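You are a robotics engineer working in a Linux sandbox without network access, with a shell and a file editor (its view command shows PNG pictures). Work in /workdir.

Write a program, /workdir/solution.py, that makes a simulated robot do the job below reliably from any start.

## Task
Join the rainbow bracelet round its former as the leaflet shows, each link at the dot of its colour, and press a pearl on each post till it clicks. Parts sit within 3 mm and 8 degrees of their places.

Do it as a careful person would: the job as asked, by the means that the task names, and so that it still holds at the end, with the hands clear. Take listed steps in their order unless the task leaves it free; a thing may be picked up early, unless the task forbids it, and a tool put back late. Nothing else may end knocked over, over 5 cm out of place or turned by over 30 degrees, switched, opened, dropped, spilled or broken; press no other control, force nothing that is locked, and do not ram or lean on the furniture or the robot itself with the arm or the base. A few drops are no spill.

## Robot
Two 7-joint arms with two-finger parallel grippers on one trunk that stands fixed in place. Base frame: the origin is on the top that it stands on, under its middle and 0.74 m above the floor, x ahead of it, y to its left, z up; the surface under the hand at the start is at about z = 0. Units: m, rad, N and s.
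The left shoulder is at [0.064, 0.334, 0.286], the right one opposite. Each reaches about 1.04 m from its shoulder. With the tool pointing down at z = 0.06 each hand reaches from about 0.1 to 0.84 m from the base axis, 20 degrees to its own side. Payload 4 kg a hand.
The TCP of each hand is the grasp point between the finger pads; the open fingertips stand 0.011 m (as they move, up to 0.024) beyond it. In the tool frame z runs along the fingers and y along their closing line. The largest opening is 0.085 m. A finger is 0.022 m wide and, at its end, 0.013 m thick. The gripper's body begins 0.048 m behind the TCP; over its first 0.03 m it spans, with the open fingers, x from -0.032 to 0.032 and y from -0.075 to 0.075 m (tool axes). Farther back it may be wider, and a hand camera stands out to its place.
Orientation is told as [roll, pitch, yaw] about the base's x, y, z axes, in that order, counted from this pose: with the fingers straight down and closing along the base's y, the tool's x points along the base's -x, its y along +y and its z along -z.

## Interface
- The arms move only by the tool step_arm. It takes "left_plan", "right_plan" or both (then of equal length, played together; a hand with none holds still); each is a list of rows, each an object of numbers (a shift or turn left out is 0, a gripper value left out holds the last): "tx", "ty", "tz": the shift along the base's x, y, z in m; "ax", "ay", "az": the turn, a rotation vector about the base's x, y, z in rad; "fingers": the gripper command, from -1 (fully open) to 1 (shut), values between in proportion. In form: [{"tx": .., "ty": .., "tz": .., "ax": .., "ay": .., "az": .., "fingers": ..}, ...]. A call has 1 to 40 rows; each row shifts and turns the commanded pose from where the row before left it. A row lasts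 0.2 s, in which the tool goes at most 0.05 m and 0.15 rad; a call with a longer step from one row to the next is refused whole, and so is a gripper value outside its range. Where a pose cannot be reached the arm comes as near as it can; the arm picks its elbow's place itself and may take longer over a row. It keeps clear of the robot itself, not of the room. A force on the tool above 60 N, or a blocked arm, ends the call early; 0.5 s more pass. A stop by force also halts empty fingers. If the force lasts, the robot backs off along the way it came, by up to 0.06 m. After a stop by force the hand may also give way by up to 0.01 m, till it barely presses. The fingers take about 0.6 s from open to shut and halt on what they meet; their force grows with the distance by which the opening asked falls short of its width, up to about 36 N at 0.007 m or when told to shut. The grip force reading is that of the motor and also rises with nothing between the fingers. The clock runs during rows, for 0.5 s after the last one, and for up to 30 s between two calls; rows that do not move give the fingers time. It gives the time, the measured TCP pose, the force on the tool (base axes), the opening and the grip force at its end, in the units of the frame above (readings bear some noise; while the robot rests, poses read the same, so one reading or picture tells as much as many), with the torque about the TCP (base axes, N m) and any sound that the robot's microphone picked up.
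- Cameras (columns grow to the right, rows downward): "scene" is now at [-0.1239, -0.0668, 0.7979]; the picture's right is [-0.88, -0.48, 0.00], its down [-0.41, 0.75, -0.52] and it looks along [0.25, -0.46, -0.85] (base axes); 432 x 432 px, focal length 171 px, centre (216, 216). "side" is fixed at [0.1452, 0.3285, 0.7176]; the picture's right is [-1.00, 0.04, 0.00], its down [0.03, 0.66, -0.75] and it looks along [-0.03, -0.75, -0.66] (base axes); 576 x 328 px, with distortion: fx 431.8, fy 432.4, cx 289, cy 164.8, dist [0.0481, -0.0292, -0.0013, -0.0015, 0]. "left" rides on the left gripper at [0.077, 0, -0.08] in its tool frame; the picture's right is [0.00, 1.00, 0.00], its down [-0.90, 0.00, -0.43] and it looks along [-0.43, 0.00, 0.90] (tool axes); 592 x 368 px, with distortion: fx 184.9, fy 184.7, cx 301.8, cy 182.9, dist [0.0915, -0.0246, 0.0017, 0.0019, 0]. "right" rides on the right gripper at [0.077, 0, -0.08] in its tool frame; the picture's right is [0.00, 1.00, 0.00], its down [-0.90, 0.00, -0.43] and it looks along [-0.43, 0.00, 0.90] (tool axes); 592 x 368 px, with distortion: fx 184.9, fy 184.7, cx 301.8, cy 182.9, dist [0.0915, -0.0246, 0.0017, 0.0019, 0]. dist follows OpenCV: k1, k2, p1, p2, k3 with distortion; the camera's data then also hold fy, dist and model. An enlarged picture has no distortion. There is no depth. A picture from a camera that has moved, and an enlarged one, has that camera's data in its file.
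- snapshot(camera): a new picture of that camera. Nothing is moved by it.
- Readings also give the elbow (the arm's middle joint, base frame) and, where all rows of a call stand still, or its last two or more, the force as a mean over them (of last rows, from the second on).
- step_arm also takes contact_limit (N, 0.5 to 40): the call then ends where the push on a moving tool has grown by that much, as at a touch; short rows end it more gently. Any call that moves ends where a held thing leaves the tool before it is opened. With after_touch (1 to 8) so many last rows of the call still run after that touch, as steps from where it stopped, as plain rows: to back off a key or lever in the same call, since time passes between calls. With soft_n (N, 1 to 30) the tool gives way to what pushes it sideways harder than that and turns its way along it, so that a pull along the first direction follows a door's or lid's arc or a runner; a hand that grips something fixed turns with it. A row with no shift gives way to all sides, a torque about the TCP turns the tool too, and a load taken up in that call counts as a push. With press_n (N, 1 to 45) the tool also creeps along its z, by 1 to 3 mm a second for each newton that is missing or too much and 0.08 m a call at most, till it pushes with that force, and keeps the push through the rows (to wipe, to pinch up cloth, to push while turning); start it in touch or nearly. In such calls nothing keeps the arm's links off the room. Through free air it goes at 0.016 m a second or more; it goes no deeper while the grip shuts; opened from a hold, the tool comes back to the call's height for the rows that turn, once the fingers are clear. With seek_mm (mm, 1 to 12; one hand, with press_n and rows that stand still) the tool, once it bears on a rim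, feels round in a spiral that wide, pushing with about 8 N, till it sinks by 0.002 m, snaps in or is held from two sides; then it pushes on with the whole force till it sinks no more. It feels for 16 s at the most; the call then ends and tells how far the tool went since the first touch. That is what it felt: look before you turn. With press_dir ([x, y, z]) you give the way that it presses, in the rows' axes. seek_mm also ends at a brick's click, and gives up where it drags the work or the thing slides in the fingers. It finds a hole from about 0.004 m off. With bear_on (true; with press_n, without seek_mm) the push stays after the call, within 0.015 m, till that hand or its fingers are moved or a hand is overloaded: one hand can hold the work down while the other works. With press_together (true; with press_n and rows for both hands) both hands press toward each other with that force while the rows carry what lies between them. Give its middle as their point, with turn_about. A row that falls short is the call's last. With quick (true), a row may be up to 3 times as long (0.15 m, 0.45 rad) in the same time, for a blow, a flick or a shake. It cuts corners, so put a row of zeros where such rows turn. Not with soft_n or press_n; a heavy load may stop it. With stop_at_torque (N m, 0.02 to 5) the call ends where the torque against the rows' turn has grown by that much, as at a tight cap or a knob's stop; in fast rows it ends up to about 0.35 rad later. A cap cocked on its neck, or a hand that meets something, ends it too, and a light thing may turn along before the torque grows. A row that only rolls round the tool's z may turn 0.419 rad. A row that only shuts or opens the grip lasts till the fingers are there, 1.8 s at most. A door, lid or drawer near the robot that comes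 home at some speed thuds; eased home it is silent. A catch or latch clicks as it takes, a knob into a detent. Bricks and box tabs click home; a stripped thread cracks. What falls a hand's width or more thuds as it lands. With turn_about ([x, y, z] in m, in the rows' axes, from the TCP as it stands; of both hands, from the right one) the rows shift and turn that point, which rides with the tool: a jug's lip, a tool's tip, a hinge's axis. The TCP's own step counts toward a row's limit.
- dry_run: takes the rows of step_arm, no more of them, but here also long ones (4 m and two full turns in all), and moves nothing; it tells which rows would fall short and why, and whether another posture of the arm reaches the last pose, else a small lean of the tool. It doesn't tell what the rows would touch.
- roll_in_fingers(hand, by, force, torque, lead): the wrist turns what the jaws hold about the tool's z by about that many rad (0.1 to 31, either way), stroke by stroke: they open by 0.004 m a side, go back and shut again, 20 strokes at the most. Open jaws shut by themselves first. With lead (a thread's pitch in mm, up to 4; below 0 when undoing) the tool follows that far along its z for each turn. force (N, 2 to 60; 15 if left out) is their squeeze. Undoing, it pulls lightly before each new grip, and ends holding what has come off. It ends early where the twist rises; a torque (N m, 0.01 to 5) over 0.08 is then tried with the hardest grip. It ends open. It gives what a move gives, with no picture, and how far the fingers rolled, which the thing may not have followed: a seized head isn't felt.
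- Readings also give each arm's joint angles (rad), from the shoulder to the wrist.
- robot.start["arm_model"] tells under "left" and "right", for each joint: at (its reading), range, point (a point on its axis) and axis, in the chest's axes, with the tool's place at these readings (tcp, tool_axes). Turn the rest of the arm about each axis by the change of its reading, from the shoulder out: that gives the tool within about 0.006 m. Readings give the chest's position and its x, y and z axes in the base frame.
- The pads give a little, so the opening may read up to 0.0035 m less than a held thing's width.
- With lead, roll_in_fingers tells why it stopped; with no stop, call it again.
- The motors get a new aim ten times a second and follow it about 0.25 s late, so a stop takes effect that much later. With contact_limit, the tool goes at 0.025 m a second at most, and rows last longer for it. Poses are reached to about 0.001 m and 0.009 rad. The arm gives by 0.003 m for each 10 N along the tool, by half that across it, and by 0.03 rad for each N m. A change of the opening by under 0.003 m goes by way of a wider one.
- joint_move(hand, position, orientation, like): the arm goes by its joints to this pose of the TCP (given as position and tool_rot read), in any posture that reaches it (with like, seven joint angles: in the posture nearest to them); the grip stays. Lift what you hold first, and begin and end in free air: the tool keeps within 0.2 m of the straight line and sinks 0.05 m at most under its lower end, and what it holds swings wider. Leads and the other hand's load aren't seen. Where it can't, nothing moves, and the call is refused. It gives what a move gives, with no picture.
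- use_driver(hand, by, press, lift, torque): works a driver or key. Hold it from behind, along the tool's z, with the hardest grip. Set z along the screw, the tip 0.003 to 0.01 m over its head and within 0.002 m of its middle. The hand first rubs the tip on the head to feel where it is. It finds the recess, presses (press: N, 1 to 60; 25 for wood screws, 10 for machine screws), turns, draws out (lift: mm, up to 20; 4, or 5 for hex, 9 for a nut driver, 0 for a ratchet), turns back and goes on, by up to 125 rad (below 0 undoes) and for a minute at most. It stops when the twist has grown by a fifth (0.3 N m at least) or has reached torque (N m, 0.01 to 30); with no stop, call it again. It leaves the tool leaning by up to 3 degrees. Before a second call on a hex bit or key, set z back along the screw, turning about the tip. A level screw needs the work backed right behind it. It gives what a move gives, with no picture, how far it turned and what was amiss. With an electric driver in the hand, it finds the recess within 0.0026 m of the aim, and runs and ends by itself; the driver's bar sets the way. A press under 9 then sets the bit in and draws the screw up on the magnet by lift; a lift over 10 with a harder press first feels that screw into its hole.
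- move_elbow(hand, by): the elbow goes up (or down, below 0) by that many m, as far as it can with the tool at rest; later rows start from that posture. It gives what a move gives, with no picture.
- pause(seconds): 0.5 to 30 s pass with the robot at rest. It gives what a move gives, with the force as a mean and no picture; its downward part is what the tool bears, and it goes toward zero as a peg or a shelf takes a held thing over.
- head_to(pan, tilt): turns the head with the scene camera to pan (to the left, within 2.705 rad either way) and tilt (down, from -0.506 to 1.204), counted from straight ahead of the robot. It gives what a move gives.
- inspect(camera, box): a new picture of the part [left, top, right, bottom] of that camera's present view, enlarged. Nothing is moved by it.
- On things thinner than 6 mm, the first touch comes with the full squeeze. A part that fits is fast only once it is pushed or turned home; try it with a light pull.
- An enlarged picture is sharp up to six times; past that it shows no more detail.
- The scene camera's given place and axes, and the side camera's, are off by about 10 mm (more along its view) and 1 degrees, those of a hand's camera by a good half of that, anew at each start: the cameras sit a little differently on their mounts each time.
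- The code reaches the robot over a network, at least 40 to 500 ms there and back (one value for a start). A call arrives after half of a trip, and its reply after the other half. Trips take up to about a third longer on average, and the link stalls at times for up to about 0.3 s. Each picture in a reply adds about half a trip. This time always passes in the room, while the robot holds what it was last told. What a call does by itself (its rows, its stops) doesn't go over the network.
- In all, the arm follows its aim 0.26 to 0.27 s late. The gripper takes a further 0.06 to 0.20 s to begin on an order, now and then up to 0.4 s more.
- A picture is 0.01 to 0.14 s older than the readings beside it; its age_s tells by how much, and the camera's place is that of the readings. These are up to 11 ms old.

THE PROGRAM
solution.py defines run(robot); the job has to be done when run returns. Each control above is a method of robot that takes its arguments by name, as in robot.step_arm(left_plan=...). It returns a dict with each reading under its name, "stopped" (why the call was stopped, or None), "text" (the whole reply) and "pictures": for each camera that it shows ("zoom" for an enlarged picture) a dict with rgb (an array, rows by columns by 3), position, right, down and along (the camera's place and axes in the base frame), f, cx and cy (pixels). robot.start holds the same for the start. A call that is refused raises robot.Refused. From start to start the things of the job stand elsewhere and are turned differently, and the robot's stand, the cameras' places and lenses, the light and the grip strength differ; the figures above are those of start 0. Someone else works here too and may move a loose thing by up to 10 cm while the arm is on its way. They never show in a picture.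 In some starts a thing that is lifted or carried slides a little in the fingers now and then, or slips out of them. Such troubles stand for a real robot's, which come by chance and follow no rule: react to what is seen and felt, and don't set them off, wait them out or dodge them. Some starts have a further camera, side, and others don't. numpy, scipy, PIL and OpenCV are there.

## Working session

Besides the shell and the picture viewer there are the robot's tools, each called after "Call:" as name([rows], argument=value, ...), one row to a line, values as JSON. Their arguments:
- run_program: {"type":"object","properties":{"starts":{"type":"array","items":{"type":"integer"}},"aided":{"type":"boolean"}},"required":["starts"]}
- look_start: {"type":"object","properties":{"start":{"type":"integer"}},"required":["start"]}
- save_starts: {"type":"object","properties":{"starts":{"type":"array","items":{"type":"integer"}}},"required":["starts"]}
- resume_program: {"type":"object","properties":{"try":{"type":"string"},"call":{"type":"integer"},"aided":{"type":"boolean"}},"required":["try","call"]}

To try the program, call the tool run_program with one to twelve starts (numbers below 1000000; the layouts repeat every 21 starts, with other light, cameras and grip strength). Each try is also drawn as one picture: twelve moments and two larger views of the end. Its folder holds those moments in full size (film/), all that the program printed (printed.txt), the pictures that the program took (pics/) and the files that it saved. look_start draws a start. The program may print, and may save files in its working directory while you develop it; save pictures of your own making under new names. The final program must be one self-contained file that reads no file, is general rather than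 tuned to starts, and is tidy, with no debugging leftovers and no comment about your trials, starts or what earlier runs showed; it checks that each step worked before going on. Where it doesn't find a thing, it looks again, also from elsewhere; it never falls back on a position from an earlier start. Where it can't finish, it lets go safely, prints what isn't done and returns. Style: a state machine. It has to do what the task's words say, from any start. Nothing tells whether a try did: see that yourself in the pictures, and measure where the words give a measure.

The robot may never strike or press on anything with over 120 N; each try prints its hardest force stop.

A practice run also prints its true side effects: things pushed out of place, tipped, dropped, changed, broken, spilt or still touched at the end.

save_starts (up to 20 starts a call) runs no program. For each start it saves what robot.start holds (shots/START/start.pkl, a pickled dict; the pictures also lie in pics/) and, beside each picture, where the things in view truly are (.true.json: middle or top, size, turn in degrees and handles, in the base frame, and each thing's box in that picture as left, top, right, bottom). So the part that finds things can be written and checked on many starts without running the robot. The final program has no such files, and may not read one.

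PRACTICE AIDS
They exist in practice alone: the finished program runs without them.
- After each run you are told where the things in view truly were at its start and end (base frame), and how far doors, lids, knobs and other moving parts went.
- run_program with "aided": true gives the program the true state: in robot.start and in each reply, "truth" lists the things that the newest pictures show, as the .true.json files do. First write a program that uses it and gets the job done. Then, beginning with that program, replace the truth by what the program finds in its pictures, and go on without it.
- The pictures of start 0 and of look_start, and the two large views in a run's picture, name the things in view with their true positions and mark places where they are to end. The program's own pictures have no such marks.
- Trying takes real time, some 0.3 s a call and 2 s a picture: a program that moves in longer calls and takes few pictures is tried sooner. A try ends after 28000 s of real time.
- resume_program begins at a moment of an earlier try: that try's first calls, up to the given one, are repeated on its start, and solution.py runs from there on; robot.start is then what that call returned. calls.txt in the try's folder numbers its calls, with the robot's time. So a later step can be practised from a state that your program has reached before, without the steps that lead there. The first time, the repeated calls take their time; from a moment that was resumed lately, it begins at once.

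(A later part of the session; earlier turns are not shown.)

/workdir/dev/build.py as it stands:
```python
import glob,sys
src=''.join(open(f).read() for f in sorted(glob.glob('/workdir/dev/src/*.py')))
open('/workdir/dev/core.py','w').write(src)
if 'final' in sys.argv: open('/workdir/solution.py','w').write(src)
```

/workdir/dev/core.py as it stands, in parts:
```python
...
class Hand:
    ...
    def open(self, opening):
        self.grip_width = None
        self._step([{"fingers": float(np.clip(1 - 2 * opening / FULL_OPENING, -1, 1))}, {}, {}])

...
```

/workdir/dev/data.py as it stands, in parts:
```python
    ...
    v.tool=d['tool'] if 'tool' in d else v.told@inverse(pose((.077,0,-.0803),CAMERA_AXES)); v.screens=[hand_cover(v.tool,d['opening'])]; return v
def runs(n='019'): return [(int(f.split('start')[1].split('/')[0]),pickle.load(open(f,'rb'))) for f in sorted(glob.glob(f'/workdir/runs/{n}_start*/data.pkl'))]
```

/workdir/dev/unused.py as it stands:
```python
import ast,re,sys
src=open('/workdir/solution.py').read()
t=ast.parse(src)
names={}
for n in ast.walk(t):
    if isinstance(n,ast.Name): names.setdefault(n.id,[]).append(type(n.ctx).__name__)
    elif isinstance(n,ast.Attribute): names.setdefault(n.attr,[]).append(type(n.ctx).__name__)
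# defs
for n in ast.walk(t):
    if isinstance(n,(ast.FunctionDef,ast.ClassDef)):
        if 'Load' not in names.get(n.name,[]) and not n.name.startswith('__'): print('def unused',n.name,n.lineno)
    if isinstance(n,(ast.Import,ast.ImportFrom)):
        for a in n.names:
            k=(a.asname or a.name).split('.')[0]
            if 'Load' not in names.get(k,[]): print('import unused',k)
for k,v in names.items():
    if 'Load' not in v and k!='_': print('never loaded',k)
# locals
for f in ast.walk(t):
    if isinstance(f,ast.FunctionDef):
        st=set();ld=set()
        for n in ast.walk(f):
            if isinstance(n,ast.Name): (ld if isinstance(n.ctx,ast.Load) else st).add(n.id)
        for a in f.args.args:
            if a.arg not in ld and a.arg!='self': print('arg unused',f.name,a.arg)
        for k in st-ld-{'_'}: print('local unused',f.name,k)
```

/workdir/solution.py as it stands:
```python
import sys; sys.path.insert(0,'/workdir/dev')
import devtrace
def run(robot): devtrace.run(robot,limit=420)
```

```bash
cd /workdir; python3 dev/build.py final; awk 'length>120' solution.py; python3 dev/unused.py; python3 -c "import ast;ast.parse(open('solution.py').read())"; cp solution.py dev/hist/solution_047.py; grep -n "open(\|pickle\|import " solution.py | grep -v "hand.open\|def open\|self.open"
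```

```text
7:import contextlib
8:import functools
9:import itertools
10:from collections import Counter, namedtuple
12:import cv2
13:import numpy as np
14:from scipy.optimize import least_squares
15:from scipy.spatial.transform import Rotation
```

Call:
run_program(starts=[654321,500001,222,230,218,227,211,212,213,214,215,216])

```text
start 654321: the program ran to its end; ended at 922 s after 429 calls; force stops 0; side effects: none; picture: runs/047_start654321/film.png
truly, at the start (base frame, m): bracelet link middle [0.211, -0.408, 0.011], turned 15.0 degrees; bracelet link middle [0.119, -0.146, 0.015], turned 66.0 degrees; bracelet link middle [0.043, -0.14, 0.011], turned -118.0 degrees; bracelet link middle [0.306, -0.4, 0.015], turned 73.0 degrees; bracelet link middle [0.251, -0.506, 0.011], turned 85.0 degrees; pearl cap middle [0.14, -0.048, 0.011], turned -49.0 degrees; pearl cap middle [0.173, -0.085, 0.011], turned -49.0 degrees; pearl cap middle [0.206, -0.123, 0.011], turned -49.0 degrees; pearl cap middle [0.239, -0.161, 0.011], turned -49.0 degrees; pearl cap middle [0.272, -0.198, 0.011], turned -49.0 degrees; pearl cap middle [0.305, -0.236, 0.011], turned -49.0 degrees; rainbow bracelet leaflet middle [0.428, -0.116, 0.133], turned -42.0 degrees; masking tape roll middle [0.757, -0.233, 0.012], turned -45.0 degrees; felt pearl pad middle [0.222, -0.142, 0.003], turned -49.0 degrees; sealed paste pot middle [0.813, -0.318, 0.042], turned -45.0 degrees
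truly, at the end (base frame, m): bracelet link middle [0.188, -0.278, 0.023], turned -15.0 degrees; bracelet link middle [0.164, -0.302, 0.027], turned -75.0 degrees; bracelet link middle [0.132, -0.293, 0.023], turned -136.0 degrees; bracelet link middle [0.123, -0.26, 0.027], turned 165.0 degrees; bracelet link middle [0.147, -0.236, 0.023], turned 104.0 degrees; pearl cap middle [0.19, -0.26, 0.039], turned -3.0 degrees; pearl cap middle [0.165, -0.234, 0.039], turned 56.0 degrees; pearl cap middle [0.13, -0.243, 0.039], turned 57.0 degrees; pearl cap middle [0.121, -0.278, 0.039], turned 27.0 degrees; pearl cap middle [0.146, -0.304, 0.039], turned -34.0 degrees; pearl cap middle [0.181, -0.295, 0.039], turned -65.0 degrees; starter link middle [0.18, -0.245, 0.027], turned 44.0 degrees; felt pearl pad middle [0.222, -0.142, 0.003], turned -49.0 degrees; rainbow bracelet leaflet middle [0.428, -0.116, 0.133], turned -42.0 degrees
pick: the part has slipped from its grip
recover: stopped in row 1 (right hand): the held thing left the tool; the commanded pose is now the measured one
The bracelet is finished.

start 500001: the program ran to its end; ended at 993 s after 463 calls; force stops 0; side effects: none; picture: runs/047_start500001/film.png
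truly, at the start (base frame, m): bracelet link middle [0.222, -0.489, 0.011], turned 50.0 degrees; bracelet link middle [0.116, -0.152, 0.015], turned 72.0 degrees; bracelet link middle [0.11, -0.214, 0.011], turned -135.0 degrees; bracelet link middle [0.101, -0.43, 0.015], turned 83.0 degrees; bracelet link middle [0.327, -0.564, 0.011], turned 64.0 degrees; pearl cap middle [0.246, -0.218, 0.011], turned -58.0 degrees; pearl cap middle [0.272, -0.26, 0.011], turned -58.0 degrees; pearl cap middle [0.299, -0.303, 0.011], turned -58.0 degrees; pearl cap middle [0.325, -0.345, 0.011], turned -58.0 degrees; pearl cap middle [0.352, -0.387, 0.011], turned -58.0 degrees; pearl cap middle [0.379, -0.43, 0.011], turned -58.0 degrees; rainbow bracelet leaflet middle [0.392, -0.081, 0.133], turned -40.0 degrees; felt pearl pad middle [0.312, -0.324, 0.003], turned -58.0 degrees; starter link middle [0.179, -0.316, 0.027], turned 45.0 degrees
truly, at the end (base frame, m): bracelet link middle [0.188, -0.349, 0.023], turned -15.0 degrees; bracelet link middle [0.164, -0.372, 0.027], turned -75.0 degrees; bracelet link middle [0.132, -0.363, 0.023], turned -136.0 degrees; bracelet link middle [0.123, -0.331, 0.027], turned 166.0 degrees; bracelet link middle [0.147, -0.307, 0.023], turned 104.0 degrees; pearl cap middle [0.165, -0.305, 0.039], turned -47.0 degrees; pearl cap middle [0.146, -0.374, 0.039], turned -161.0 degrees; pearl cap middle [0.121, -0.349, 0.039], turned -66.0 degrees; pearl cap middle [0.19, -0.331, 0.039], turned -73.0 degrees; pearl cap middle [0.13, -0.314, 0.039], turned -163.0 degrees; pearl cap middle [0.181, -0.365, 0.039], turned -103.0 degrees; starter link middle [0.179, -0.316, 0.027], turned 45.0 degrees; felt pearl pad middle [0.312, -0.324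, 0.003], turned -58.0 degrees; rainbow bracelet leaflet middle [0.392, -0.081, 0.133], turned -40.0 degrees
carry: the part has slipped from its grip
The bracelet is finished.

start 222: the program ran to its end; ended at 1019 s after 428 calls; force stops 0; side effects: none; picture: runs/047_start222/film.png
truly, at the start (base frame, m): bracelet link middle [0.223, -0.488, 0.011], turned 50.0 degrees; bracelet link middle [0.116, -0.151, 0.015], turned 72.0 degrees; bracelet link middle [0.11, -0.214, 0.011], turned -135.0 degrees; bracelet link middle [0.101, -0.43, 0.015], turned 83.0 degrees; bracelet link middle [0.327, -0.564, 0.011], turned 64.0 degrees; pearl cap middle [0.246, -0.218, 0.011], turned -58.0 degrees; pearl cap middle [0.272, -0.26, 0.011], turned -58.0 degrees; pearl cap middle [0.299, -0.303, 0.011], turned -58.0 degrees; pearl cap middle [0.326, -0.345, 0.011], turned -58.0 degrees; pearl cap middle [0.352, -0.387, 0.011], turned -58.0 degrees; pearl cap middle [0.379, -0.43, 0.011], turned -58.0 degrees; rainbow bracelet leaflet middle [0.392, -0.08, 0.133], turned -40.0 degrees; felt pearl pad middle [0.312, -0.324, 0.003], turned -58.0 degrees; masking tape roll middle [0.757, -0.304, 0.012], turned -45.0 degrees; starter link middle [0.179, -0.316, 0.027], turned 45.0 degrees
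truly, at the end (base frame, m): bracelet link middle [0.188, -0.349, 0.023], turned -15.0 degrees; bracelet link middle [0.165, -0.372, 0.027], turned -75.0 degrees; bracelet link middle [0.132, -0.363, 0.023], turned -136.0 degrees; bracelet link middle [0.124, -0.331, 0.027], turned 165.0 degrees; bracelet link middle [0.147, -0.307, 0.023], turned 105.0 degrees; pearl cap middle [0.165, -0.305, 0.039], turned -43.0 degrees; pearl cap middle [0.146, -0.374, 0.039], turned -159.0 degrees; pearl cap middle [0.121, -0.349, 0.039], turned -72.0 degrees; pearl cap middle [0.19, -0.33, 0.039], turned -73.0 degrees; pearl cap middle [0.181, -0.365, 0.039], turned -73.0 degrees; pearl cap middle [0.13, -0.314, 0.039], turned -162.0 degrees; starter link middle [0.179, -0.316, 0.027], turned 45.0 degrees; felt pearl pad middle [0.312, -0.324, 0.003], turned -58.0 degrees; rainbow bracelet leaflet middle [0.392, -0.08, 0.133], turned -40.0 degrees
The bracelet is finished.

start 230: the program ran to its end; ended at 784 s after 343 calls; force stops 0; side effects: none; picture: runs/047_start230/film.png
truly, at the start (base frame, m): bracelet link middle [0.206, -0.489, 0.011], turned 32.0 degrees; bracelet link middle [0.132, -0.195, 0.015], turned 55.0 degrees; bracelet link middle [-0.005, -0.222, 0.011], turned -115.0 degrees; bracelet link middle [0.304, -0.385, 0.015], turned 95.0 degrees; bracelet link middle [0.424, -0.474, 0.011], turned 45.0 degrees; pearl cap middle [0.204, -0.162, 0.011], turned -43.0 degrees; pearl cap middle [0.24, -0.196, 0.011], turned -43.0 degrees; pearl cap middle [0.277, -0.231, 0.011], turned -43.0 degrees; pearl cap middle [0.313, -0.265, 0.011], turned -43.0 degrees; pearl cap middle [0.349, -0.299, 0.011], turned -43.0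 degrees; pearl cap middle [0.386, -0.334, 0.011], turned -43.0 degrees; rainbow bracelet leaflet middle [0.45, -0.151, 0.133], turned -53.0 degrees; felt pearl pad middle [0.295, -0.248, 0.003], turned -43.0 degrees; masking tape roll middle [0.757, -0.304, 0.012], turned -45.0 degrees
truly, at the end (base frame, m): bracelet link middle [0.188, -0.349, 0.023], turned -15.0 degrees; bracelet link middle [0.164, -0.372, 0.027], turned -75.0 degrees; bracelet link middle [0.132, -0.364, 0.023], turned -135.0 degrees; bracelet link middle [0.123, -0.331, 0.027], turned 166.0 degrees; bracelet link middle [0.147, -0.307, 0.023], turned 104.0 degrees; pearl cap middle [0.181, -0.365, 0.039], turned -28.0 degrees; pearl cap middle [0.165, -0.305, 0.039], turned -29.0 degrees; pearl cap middle [0.146, -0.374, 0.039], turned -148.0 degrees; pearl cap middle [0.121, -0.349, 0.039], turned -28.0 degrees; pearl cap middle [0.19, -0.331, 0.039], turned -58.0 degrees; pearl cap middle [0.13, -0.314, 0.039], turned -147.0 degrees; starter link middle [0.179, -0.316, 0.027], turned 45.0 degrees; felt pearl pad middle [0.295, -0.248, 0.003], turned -43.0 degrees; rainbow bracelet leaflet middle [0.45, -0.151, 0.133], turned -53.0 degrees
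The bracelet is finished.

start 218: the program ran to its end; ended at 545 s after 271 calls; force stops 0; side effects: none; picture: runs/047_start218/film.png
truly, at the start (base frame, m): bracelet link middle [0.457, 0.209, 0.011], turned 178.0 degrees; bracelet link middle [0.315, -0.125, 0.015], turned -179.0 degrees; bracelet link middle [0.401, -0.164, 0.011], turned 24.0 degrees; bracelet link middle [0.406, 0.191, 0.015], turned -137.0 degrees; bracelet link middle [0.423, 0.285, 0.011], turned -145.0 degrees; pearl cap middle [0.317, -0.038, 0.011], turned 91.0 degrees; pearl cap middle [0.316, 0.012, 0.011], turned 91.0 degrees; pearl cap middle [0.315, 0.062, 0.011], turned 91.0 degrees; pearl cap middle [0.314, 0.112, 0.011], turned 91.0 degrees; pearl cap middle [0.313, 0.162, 0.011], turned 91.0 degrees; pearl cap middle [0.312, 0.212, 0.011], turned 91.0 degrees; starter link middle [0.396, 0.05, 0.027], turned -180.0 degrees; rainbow bracelet leaflet middle [0.169, -0.023, 0.133], turned 89.0 degrees; felt pearl pad middle [0.315, 0.087, 0.003], turned 91.0 degrees
truly, at the end (base frame, m): bracelet link middle [0.414, 0.08, 0.023], turned 120.0 degrees; bracelet link middle [0.447, 0.079, 0.027], turned 60.0 degrees; bracelet link middle [0.464, 0.051, 0.023], turned 1.0 degrees; bracelet link middle [0.447, 0.021, 0.027], turned -60.0 degrees; bracelet link middle [0.414, 0.021, 0.023], turned -120.0 degrees; pearl cap middle [0.43, 0.014, 0.039], turned 91.0 degrees; pearl cap middle [0.399, 0.032, 0.039], turned 31.0 degrees; pearl cap middle [0.399, 0.068, 0.039], turned 91.0 degrees; pearl cap middle [0.43, 0.086, 0.039], turned 93.0 degrees; pearl cap middle [0.462, 0.068, 0.039], turned 31.0 degrees; pearl cap middle [0.461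, 0.032, 0.039], turned 32.0 degrees; starter link middle [0.397, 0.05, 0.027], turned -180.0 degrees; rainbow bracelet leaflet middle [0.169, -0.023, 0.133], turned 89.0 degrees; felt pearl pad middle [0.315, 0.087, 0.003], turned 91.0 degrees; sealed paste pot middle [0.0, 0.55, 0.042], turned 90.0 degrees; masking tape roll middle [-0.02, 0.45, 0.012], turned 90.0 degrees
The bracelet is finished.

start 227: the program ran to its end; ended at 602 s after 321 calls; force stops 0; side effects: none; picture: runs/047_start227/film.png
truly, at the start (base frame, m): bracelet link middle [0.27, -0.406, 0.011], turned -6.0 degrees; bracelet link middle [0.131, -0.154, 0.015], turned 45.0 degrees; bracelet link middle [0.07, -0.17, 0.011], turned -119.0 degrees; bracelet link middle [0.26, -0.323, 0.015], turned 53.0 degrees; bracelet link middle [0.386, -0.408, 0.011], turned 52.0 degrees; pearl cap middle [0.103, -0.032, 0.011], turned -40.0 degrees; pearl cap middle [0.141, -0.064, 0.011], turned -40.0 degrees; pearl cap middle [0.18, -0.097, 0.011], turned -40.0 degrees; pearl cap middle [0.218, -0.129, 0.011], turned -40.0 degrees; pearl cap middle [0.256, -0.161, 0.011], turned -40.0 degrees; pearl cap middle [0.294, -0.194, 0.011], turned -40.0 degrees; rainbow bracelet leaflet middle [0.43, -0.056, 0.133], turned -33.0 degrees; starter link middle [0.179, -0.245, 0.027], turned 45.0 degrees
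truly, at the end (base frame, m): bracelet link middle [0.188, -0.277, 0.023], turned -16.0 degrees; bracelet link middle [0.164, -0.301, 0.027], turned -75.0 degrees; bracelet link middle [0.132, -0.292, 0.023], turned -135.0 degrees; bracelet link middle [0.123, -0.26, 0.027], turned 164.0 degrees; bracelet link middle [0.147, -0.236, 0.023], turned 105.0 degrees; pearl cap middle [0.19, -0.259, 0.039], turned -24.0 degrees; pearl cap middle [0.165, -0.234, 0.039], turned 5.0 degrees; pearl cap middle [0.181, -0.294, 0.039], turned 6.0 degrees; pearl cap middle [0.13, -0.243, 0.039], turned 35.0 degrees; pearl cap middle [0.12, -0.278, 0.039], turned 33.0 degrees; pearl cap middle [0.146, -0.304, 0.039], turned 4.0 degrees; starter link middle [0.179, -0.245, 0.027], turned 46.0 degrees; felt pearl pad middle [0.199, -0.113, 0.003], turned -40.0 degrees; rainbow bracelet leaflet middle [0.43, -0.056, 0.133], turned -33.0 degrees
The bracelet is finished.

start 211: the program ran to its end; ended at 583 s after 290 calls; force stops 0; side effects: none; picture: runs/047_start211/film.png
truly, at the start (base frame, m): bracelet link middle [0.169, -0.389, 0.011], turned 9.0 degrees; bracelet link middle [0.074, -0.12, 0.015], turned 90.0 degrees; bracelet link middle [0.035, -0.235, 0.011], turned -132.0 degrees; bracelet link middle [0.251, -0.315, 0.015], turned 83.0 degrees; bracelet link middle [0.261, -0.399, 0.011], turned 50.0 degrees; pearl cap middle [0.189, -0.136, 0.011], turned -42.0 degrees; pearl cap middle [0.226, -0.169, 0.011], turned -42.0 degrees; pearl cap middle [0.263, -0.202, 0.011], turned -42.0 degrees; pearl cap middle [0.301, -0.236, 0.011], turned -42.0 degrees; pearl cap middle [0.338, -0.269, 0.011], turned -42.0 degrees; rainbow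 bracelet leaflet middle [0.312, 0.043, 0.133], turned -31.0 degrees; felt pearl pad middle [0.245, -0.186, 0.003], turned -42.0 degrees; starter link middle [0.179, -0.245, 0.027], turned 45.0 degrees; masking tape roll middle [0.757, -0.233, 0.012], turned -45.0 degrees
truly, at the end (base frame, m): bracelet link middle [0.188, -0.277, 0.023], turned -16.0 degrees; bracelet link middle [0.164, -0.301, 0.027], turned -75.0 degrees; bracelet link middle [0.132, -0.292, 0.023], turned -135.0 degrees; bracelet link middle [0.123, -0.26, 0.027], turned 165.0 degrees; bracelet link middle [0.147, -0.236, 0.023], turned 104.0 degrees; pearl cap middle [0.165, -0.234, 0.039], turned -25.0 degrees; pearl cap middle [0.13, -0.243, 0.039], turned 5.0 degrees; pearl cap middle [0.121, -0.278, 0.039], turned 33.0 degrees; pearl cap middle [0.146, -0.303, 0.039], turned -26.0 degrees; pearl cap middle [0.181, -0.294, 0.039], turned -25.0 degrees; pearl cap middle [0.191, -0.259, 0.039], turned -16.0 degrees; starter link middle [0.18, -0.245, 0.027], turned 46.0 degrees; felt pearl pad middle [0.245, -0.186, 0.003], turned -42.0 degrees; rainbow bracelet leaflet middle [0.312, 0.043, 0.133], turned -31.0 degrees
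The bracelet is finished.

start 212: the program ran to its end; ended at 745 s after 378 calls; force stops 0; side effects: none; picture: runs/047_start212/film.png
truly, at the start (base frame, m): bracelet link middle [0.223, -0.39, 0.011], turned 15.0 degrees; bracelet link middle [0.014, -0.135, 0.015], turned 44.0 degrees; bracelet link middle [0.042, -0.094, 0.011], turned -135.0 degrees; bracelet link middle [0.301, -0.371, 0.015], turned 55.0 degrees; bracelet link middle [0.417, -0.41, 0.011], turned 50.0 degrees; pearl cap middle [0.152, -0.114, 0.011], turned -37.0 degrees; pearl cap middle [0.192, -0.144, 0.011], turned -37.0 degrees; pearl cap middle [0.232, -0.174, 0.011], turned -37.0 degrees; pearl cap middle [0.272, -0.204, 0.011], turned -37.0 degrees; pearl cap middle [0.312, -0.234, 0.011], turned -37.0 degrees; rainbow bracelet leaflet middle [0.408, -0.038, 0.133], turned -56.0 degrees; masking tape roll middle [0.757, -0.233, 0.012], turned -45.0 degrees
truly, at the end (base frame, m): bracelet link middle [0.188, -0.277, 0.023], turned -15.0 degrees; bracelet link middle [0.164, -0.301, 0.027], turned -74.0 degrees; bracelet link middle [0.132, -0.292, 0.023], turned -135.0 degrees; bracelet link middle [0.123, -0.26, 0.027], turned 166.0 degrees; bracelet link middle [0.147, -0.236, 0.023], turned 106.0 degrees; pearl cap middle [0.19, -0.259, 0.039], turned -22.0 degrees; pearl cap middle [0.13, -0.243, 0.039], turned -53.0 degrees; pearl cap middle [0.121, -0.278, 0.039], turned -79.0 degrees; pearl cap middle [0.146, -0.304, 0.039], turned 9.0 degrees; pearl cap middle [0.181, -0.294, 0.039], turned -142.0 degrees; pearl cap middle [0.165, -0.234, 0.039], turned 37.0 degrees; starter link middle [0.179, -0.245, 0.027], turned 46.0 degrees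; felt pearl pad middle [0.212, -0.159, 0.003], turned -37.0 degrees; rainbow bracelet leaflet middle [0.408, -0.038, 0.133], turned -56.0 degrees
pick: the fingers did not close on the green part as planned
The bracelet is finished.

start 213: the program ran to its end; ended at 665 s after 340 calls; force stops 0; side effects: none; picture: runs/047_start213/film.png
truly, at the start (base frame, m): bracelet link middle [0.212, -0.408, 0.011], turned 15.0 degrees; bracelet link middle [0.119, -0.146, 0.015], turned 66.0 degrees; bracelet link middle [0.043, -0.14, 0.011], turned -118.0 degrees; bracelet link middle [0.306, -0.4, 0.015], turned 73.0 degrees; bracelet link middle [0.251, -0.506, 0.011], turned 85.0 degrees; pearl cap middle [0.14, -0.048, 0.011], turned -49.0 degrees; pearl cap middle [0.173, -0.085, 0.011], turned -49.0 degrees; pearl cap middle [0.206, -0.123, 0.011], turned -49.0 degrees; pearl cap middle [0.239, -0.16, 0.011], turned -49.0 degrees; pearl cap middle [0.272, -0.198, 0.011], turned -49.0 degrees; pearl cap middle [0.305, -0.235, 0.011], turned -49.0 degrees; rainbow bracelet leaflet middle [0.428, -0.115, 0.133], turned -42.0 degrees; masking tape roll middle [0.757, -0.233, 0.012], turned -45.0 degrees; felt pearl pad middle [0.223, -0.142, 0.003], turned -49.0 degrees
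truly, at the end (base frame, m): bracelet link middle [0.188, -0.278, 0.023], turned -15.0 degrees; bracelet link middle [0.164, -0.301, 0.027], turned -75.0 degrees; bracelet link middle [0.132, -0.293, 0.023], turned -136.0 degrees; bracelet link middle [0.123, -0.26, 0.027], turned 166.0 degrees; bracelet link middle [0.147, -0.237, 0.023], turned 104.0 degrees; pearl cap middle [0.19, -0.26, 0.039], turned -2.0 degrees; pearl cap middle [0.165, -0.234, 0.039], turned 57.0 degrees; pearl cap middle [0.13, -0.243, 0.039], turned 58.0 degrees; pearl cap middle [0.121, -0.278, 0.039], turned 26.0 degrees; pearl cap middle [0.146, -0.304, 0.039], turned -4.0 degrees; pearl cap middle [0.181, -0.295, 0.039], turned -65.0 degrees; starter link middle [0.179, -0.245, 0.027], turned 45.0 degrees; felt pearl pad middle [0.223, -0.142, 0.003], turned -49.0 degrees; rainbow bracelet leaflet middle [0.428, -0.115, 0.133], turned -42.0 degrees
The bracelet is finished.

start 214: the program ran to its end; ended at 742 s after 332 calls; force stops 0; side effects: none; picture: runs/047_start214/film.png
truly, at the start (base frame, m): bracelet link middle [0.186, -0.41, 0.011], turned 17.0 degrees; bracelet link middle [0.1, -0.078, 0.015], turned 50.0 degrees; bracelet link middle [0.038, -0.086, 0.011], turned -148.0 degrees; bracelet link middle [0.236, -0.35, 0.015], turned 85.0 degrees; bracelet link middle [0.272, -0.482, 0.011], turned 57.0 degrees; pearl cap middle [0.201, -0.157, 0.011], turned -49.0 degrees; pearl cap middle [0.233, -0.195, 0.011], turned -49.0 degrees; pearl cap middle [0.266, -0.232, 0.011], turned -49.0 degrees; pearl cap middle [0.299, -0.27, 0.011], turned -49.0 degrees; pearl cap middle [0.331, -0.308, 0.011], turned -49.0 degrees; pearl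 cap middle [0.364, -0.346, 0.011], turned -49.0 degrees; rainbow bracelet leaflet middle [0.328, 0.002, 0.133], turned -51.0 degrees; felt pearl pad middle [0.282, -0.251, 0.003], turned -49.0 degrees
truly, at the end (base frame, m): bracelet link middle [0.188, -0.278, 0.023], turned -15.0 degrees; bracelet link middle [0.164, -0.302, 0.027], turned -75.0 degrees; bracelet link middle [0.132, -0.293, 0.023], turned -136.0 degrees; bracelet link middle [0.123, -0.26, 0.027], turned 165.0 degrees; bracelet link middle [0.147, -0.236, 0.023], turned 105.0 degrees; pearl cap middle [0.13, -0.244, 0.039], turned -4.0 degrees; pearl cap middle [0.121, -0.278, 0.039], turned 25.0 degrees; pearl cap middle [0.146, -0.304, 0.039], turned -154.0 degrees; pearl cap middle [0.181, -0.295, 0.039], turned -65.0 degrees; pearl cap middle [0.165, -0.234, 0.039], turned -95.0 degrees; pearl cap middle [0.19, -0.26, 0.039], turned -35.0 degrees; starter link middle [0.179, -0.245, 0.027], turned 44.0 degrees; felt pearl pad middle [0.282, -0.251, 0.003], turned -49.0 degrees; rainbow bracelet leaflet middle [0.328, 0.002, 0.133], turned -51.0 degrees
The bracelet is finished.

start 215: the program ran to its end; ended at 639 s after 310 calls; force stops 0; side effects: none; picture: runs/047_start215/film.png
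truly, at the start (base frame, m): bracelet link middle [0.159, -0.392, 0.011], turned 13.0 degrees; bracelet link middle [0.015, -0.136, 0.015], turned 51.0 degrees; bracelet link middle [0.02, -0.219, 0.011], turned -134.0 degrees; bracelet link middle [0.334, -0.333, 0.015], turned 73.0 degrees; bracelet link middle [0.306, -0.415, 0.011], turned 87.0 degrees; pearl cap middle [0.204, -0.115, 0.011], turned -39.0 degrees; pearl cap middle [0.243, -0.147, 0.011], turned -39.0 degrees; pearl cap middle [0.282, -0.178, 0.011], turned -39.0 degrees; pearl cap middle [0.321, -0.21, 0.011], turned -39.0 degrees; pearl cap middle [0.359, -0.241, 0.011], turned -39.0 degrees; pearl cap middle [0.398, -0.273, 0.011], turned -39.0 degrees; rainbow bracelet leaflet middle [0.324, 0.041, 0.133], turned -41.0 degrees; felt pearl pad middle [0.301, -0.194, 0.003], turned -39.0 degrees
truly, at the end (base frame, m): bracelet link middle [0.188, -0.278, 0.023], turned -15.0 degrees; bracelet link middle [0.164, -0.301, 0.027], turned -76.0 degrees; bracelet link middle [0.132, -0.292, 0.023], turned -136.0 degrees; bracelet link middle [0.123, -0.26, 0.027], turned 166.0 degrees; bracelet link middle [0.147, -0.236, 0.023], turned 104.0 degrees; pearl cap middle [0.13, -0.243, 0.039], turned 36.0 degrees; pearl cap middle [0.121, -0.278, 0.039], turned 34.0 degrees; pearl cap middle [0.146, -0.303, 0.039], turned -26.0 degrees; pearl cap middle [0.181, -0.294, 0.039], turned -55.0 degrees; pearl cap middle [0.165, -0.234, 0.039], turned -85.0 degrees; pearl cap middle [0.19, -0.26, 0.039], turned -54.0 degrees; starter link middle [0.18, -0.245, 0.027], turned 44.0 degrees; felt pearl pad middle [0.301, -0.194, 0.003], turned -39.0 degrees; rainbow bracelet leaflet middle [0.324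, 0.041, 0.133], turned -41.0 degrees
The bracelet is finished.

start 216: the program ran to its end; ended at 557 s after 260 calls; force stops 0; side effects: none; picture: runs/047_start216/film.png
truly, at the start (base frame, m): bracelet link middle [0.314, -0.389, 0.011], turned 18.0 degrees; bracelet link middle [0.103, -0.157, 0.015], turned 50.0 degrees; bracelet link middle [0.039, -0.215, 0.011], turned -91.0 degrees; bracelet link middle [0.264, -0.3, 0.015], turned 33.0 degrees; bracelet link middle [0.221, -0.368, 0.011], turned 85.0 degrees; pearl cap middle [0.157, -0.083, 0.011], turned -50.0 degrees; pearl cap middle [0.189, -0.122, 0.011], turned -50.0 degrees; pearl cap middle [0.221, -0.16, 0.011], turned -50.0 degrees; pearl cap middle [0.253, -0.198, 0.011], turned -50.0 degrees; pearl cap middle [0.286, -0.236, 0.011], turned -50.0 degrees; pearl cap middle [0.318, -0.274, 0.011], turned -50.0 degrees; rainbow bracelet leaflet middle [0.319, 0.021, 0.133], turned -54.0 degrees
truly, at the end (base frame, m): bracelet link middle [0.188, -0.278, 0.023], turned -15.0 degrees; bracelet link middle [0.164, -0.301, 0.027], turned -75.0 degrees; bracelet link middle [0.132, -0.293, 0.023], turned -135.0 degrees; bracelet link middle [0.123, -0.26, 0.027], turned 166.0 degrees; bracelet link middle [0.147, -0.237, 0.023], turned 105.0 degrees; pearl cap middle [0.165, -0.234, 0.039], turned -37.0 degrees; pearl cap middle [0.13, -0.243, 0.039], turned 26.0 degrees; pearl cap middle [0.121, -0.278, 0.039], turned 26.0 degrees; pearl cap middle [0.146, -0.304, 0.039], turned -35.0 degrees; pearl cap middle [0.181, -0.294, 0.039], turned -95.0 degrees; pearl cap middle [0.19, -0.26, 0.039], turned -63.0 degrees; starter link middle [0.179, -0.245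, 0.027], turned 45.0 degrees; felt pearl pad middle [0.237, -0.179, 0.003], turned -50.0 degrees; rainbow bracelet leaflet middle [0.319, 0.021, 0.133], turned -54.0 degrees
The bracelet is finished.
```

```bash
cd /workdir; ls runs/047_start222 runs/047_start222/film
```

```text
runs/047_start222:
calls.txt
film
film.png
pics
printed.txt
solution.py

runs/047_start222/film:
00_0s.png
01_33s.png
02_73s.png
03_101s.png
04_149s.png
05_211s.png
06_315s.png
07_467s.png
08_664s.png
09_780s.png
10_914s.png
11_1019s.png
```

View /workdir/runs/047_start222/film.png

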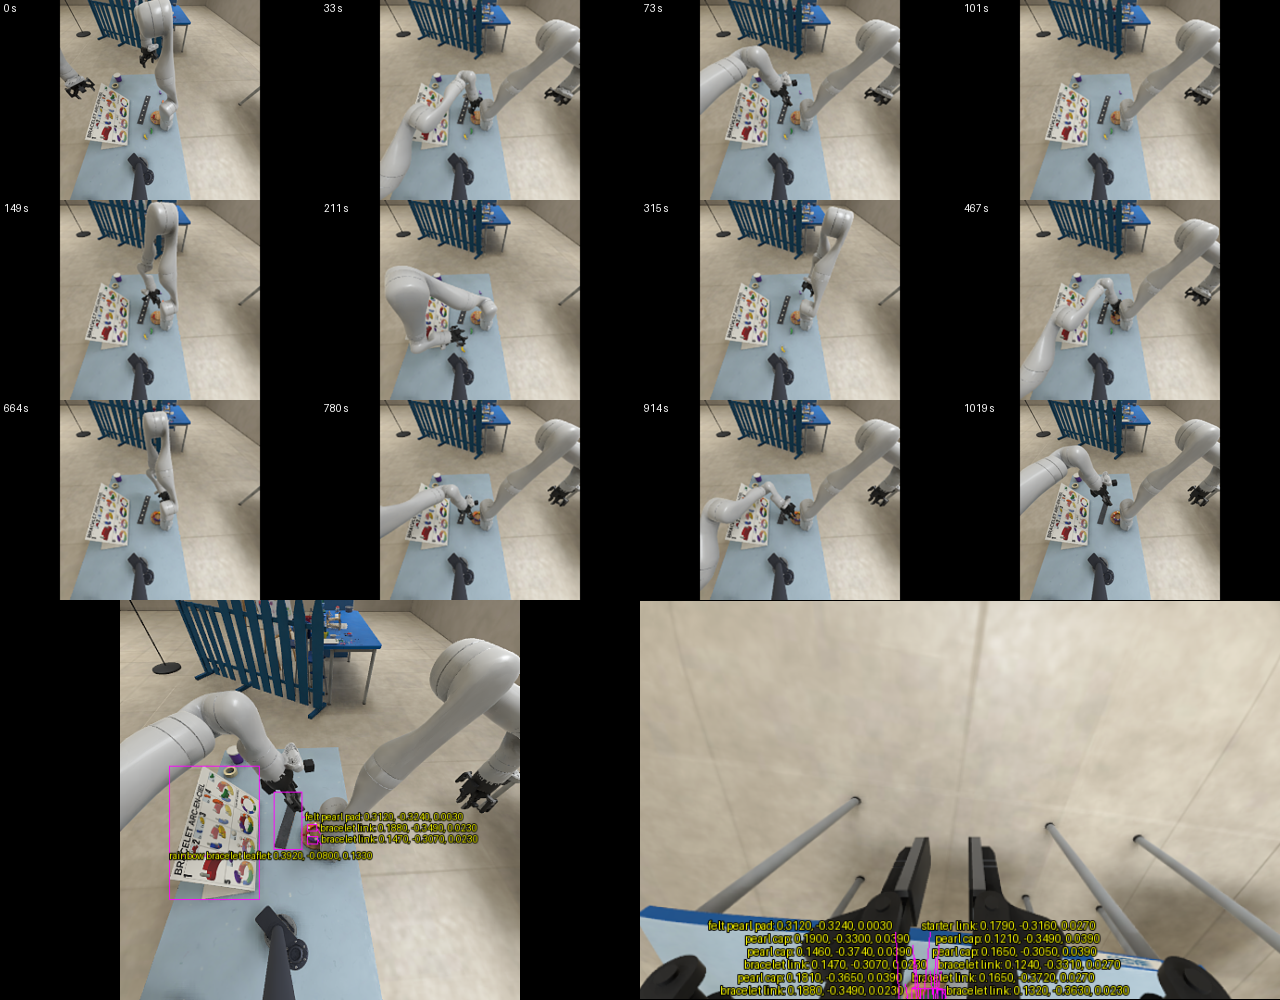

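```bash
cd /workdir; cat > dev/ends.py <<'E'
import sys,glob,cv2,numpy as np
n=sys.argv[1]; T=[]
for d in sorted(glob.glob(f'/workdir/runs/{n}_start*')):
    z=sorted(glob.glob(d+'/pics/*_zoom.png'),key=lambda f:int(f.split('/')[-1].split('_')[0]))
    im=cv2.imread(z[-2]); h,w=im.shape[:2]; s=min(h,w); im=im[(h-s)//2:(h+s)//2,(w-s)//2:(w+s)//2]
    im=cv2.resize(im,(340,340),interpolation=cv2.INTER_AREA); cv2.putText(im,d.split('start')[-1],(4,22),0,.7,(0,0,0),4); cv2.putText(im,d.split('start')[-1],(4,22),0,.7,(255,255,255),2); T.append(im)
while len(T)%4: T.append(T[0]*0)
cv2.imwrite('/workdir/my/ends.png',np.vstack([np.hstack(T[i:i+4]) for i in range(0,len(T),4)]))
E
python3 dev/ends.py 047
```

```text
(no output)
```

View /workdir/my/ends.png

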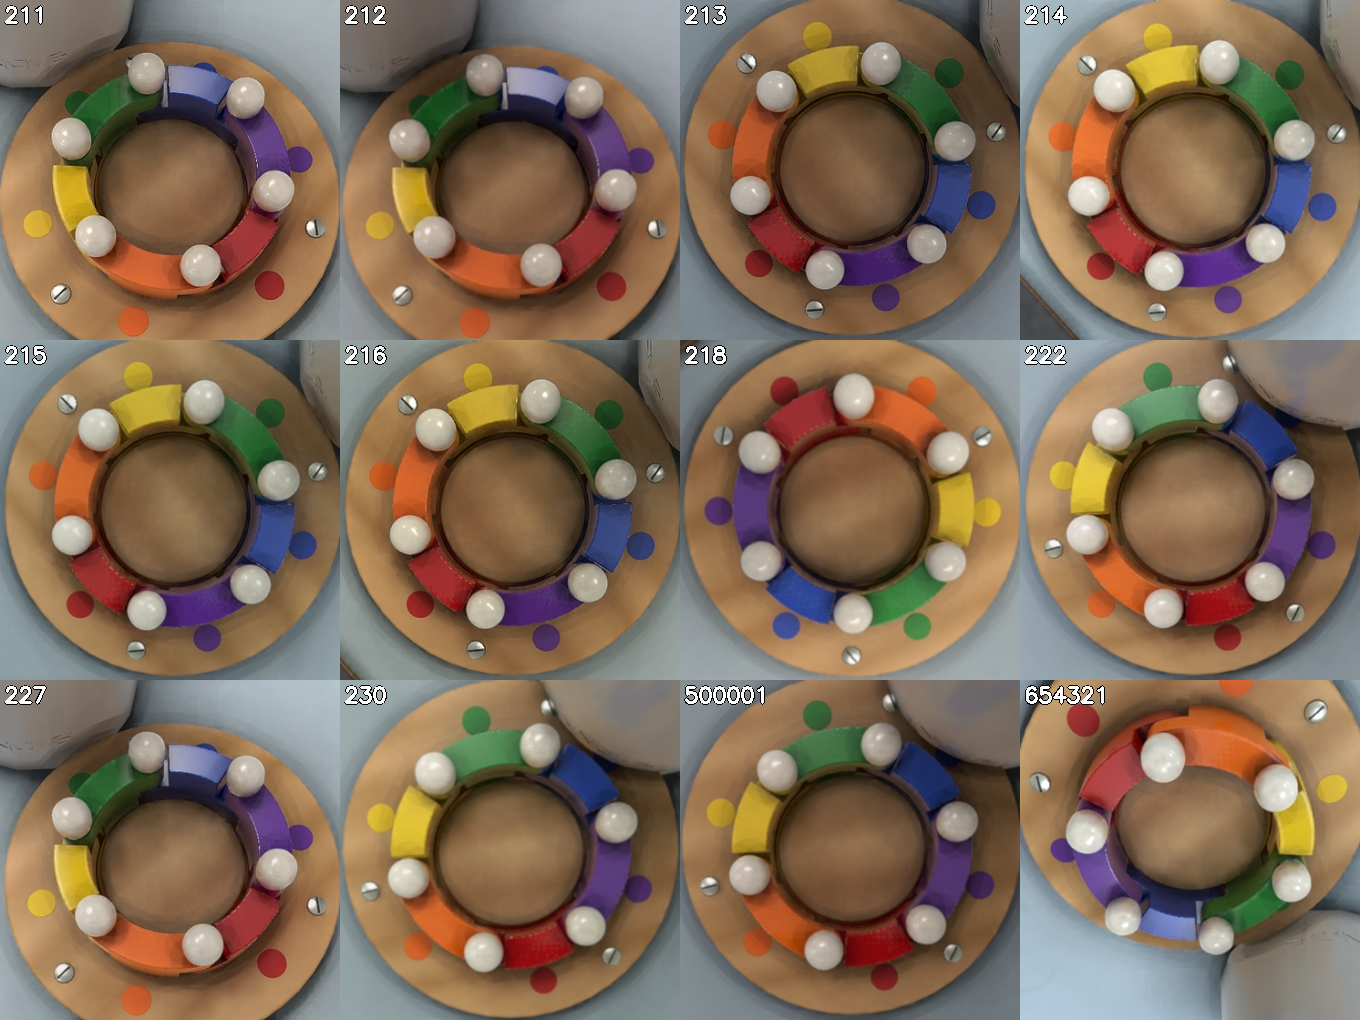

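```bash
cd /workdir; python3 -c "
import random; r=random.Random(4711); s=[r.randrange(1000,1000000) for _ in range(48)]
for i in range(0,48,12): print(s[i:i+12],[x%21 for x in s[i:i+12]])"; cmp solution.py dev/hist/solution_047.py && echo same
```

```text
[143592, 915210, 515137, 729241, 578104, 30268, 889208, 376679, 970221, 361443, 701350, 847272] [15, 9, 7, 16, 16, 7, 5, 2, 0, 12, 13, 6]
[812966, 51915, 315709, 23581, 451184, 313087, 722432, 932325, 349784, 999424, 761401, 909883] [14, 3, 16, 19, 20, 19, 11, 9, 8, 13, 4, 16]
[736637, 565786, 324006, 190490, 736467, 165402, 39175, 566734, 937162, 871752, 530790, 393148] [20, 4, 18, 20, 18, 6, 10, 7, 16, 0, 15, 7]
[195044, 458599, 653449, 108270, 240108, 289413, 859189, 899228, 998493, 17772, 816625, 145176] [17, 1, 13, 15, 15, 12, 16, 8, 6, 6, 19, 3]
same
```

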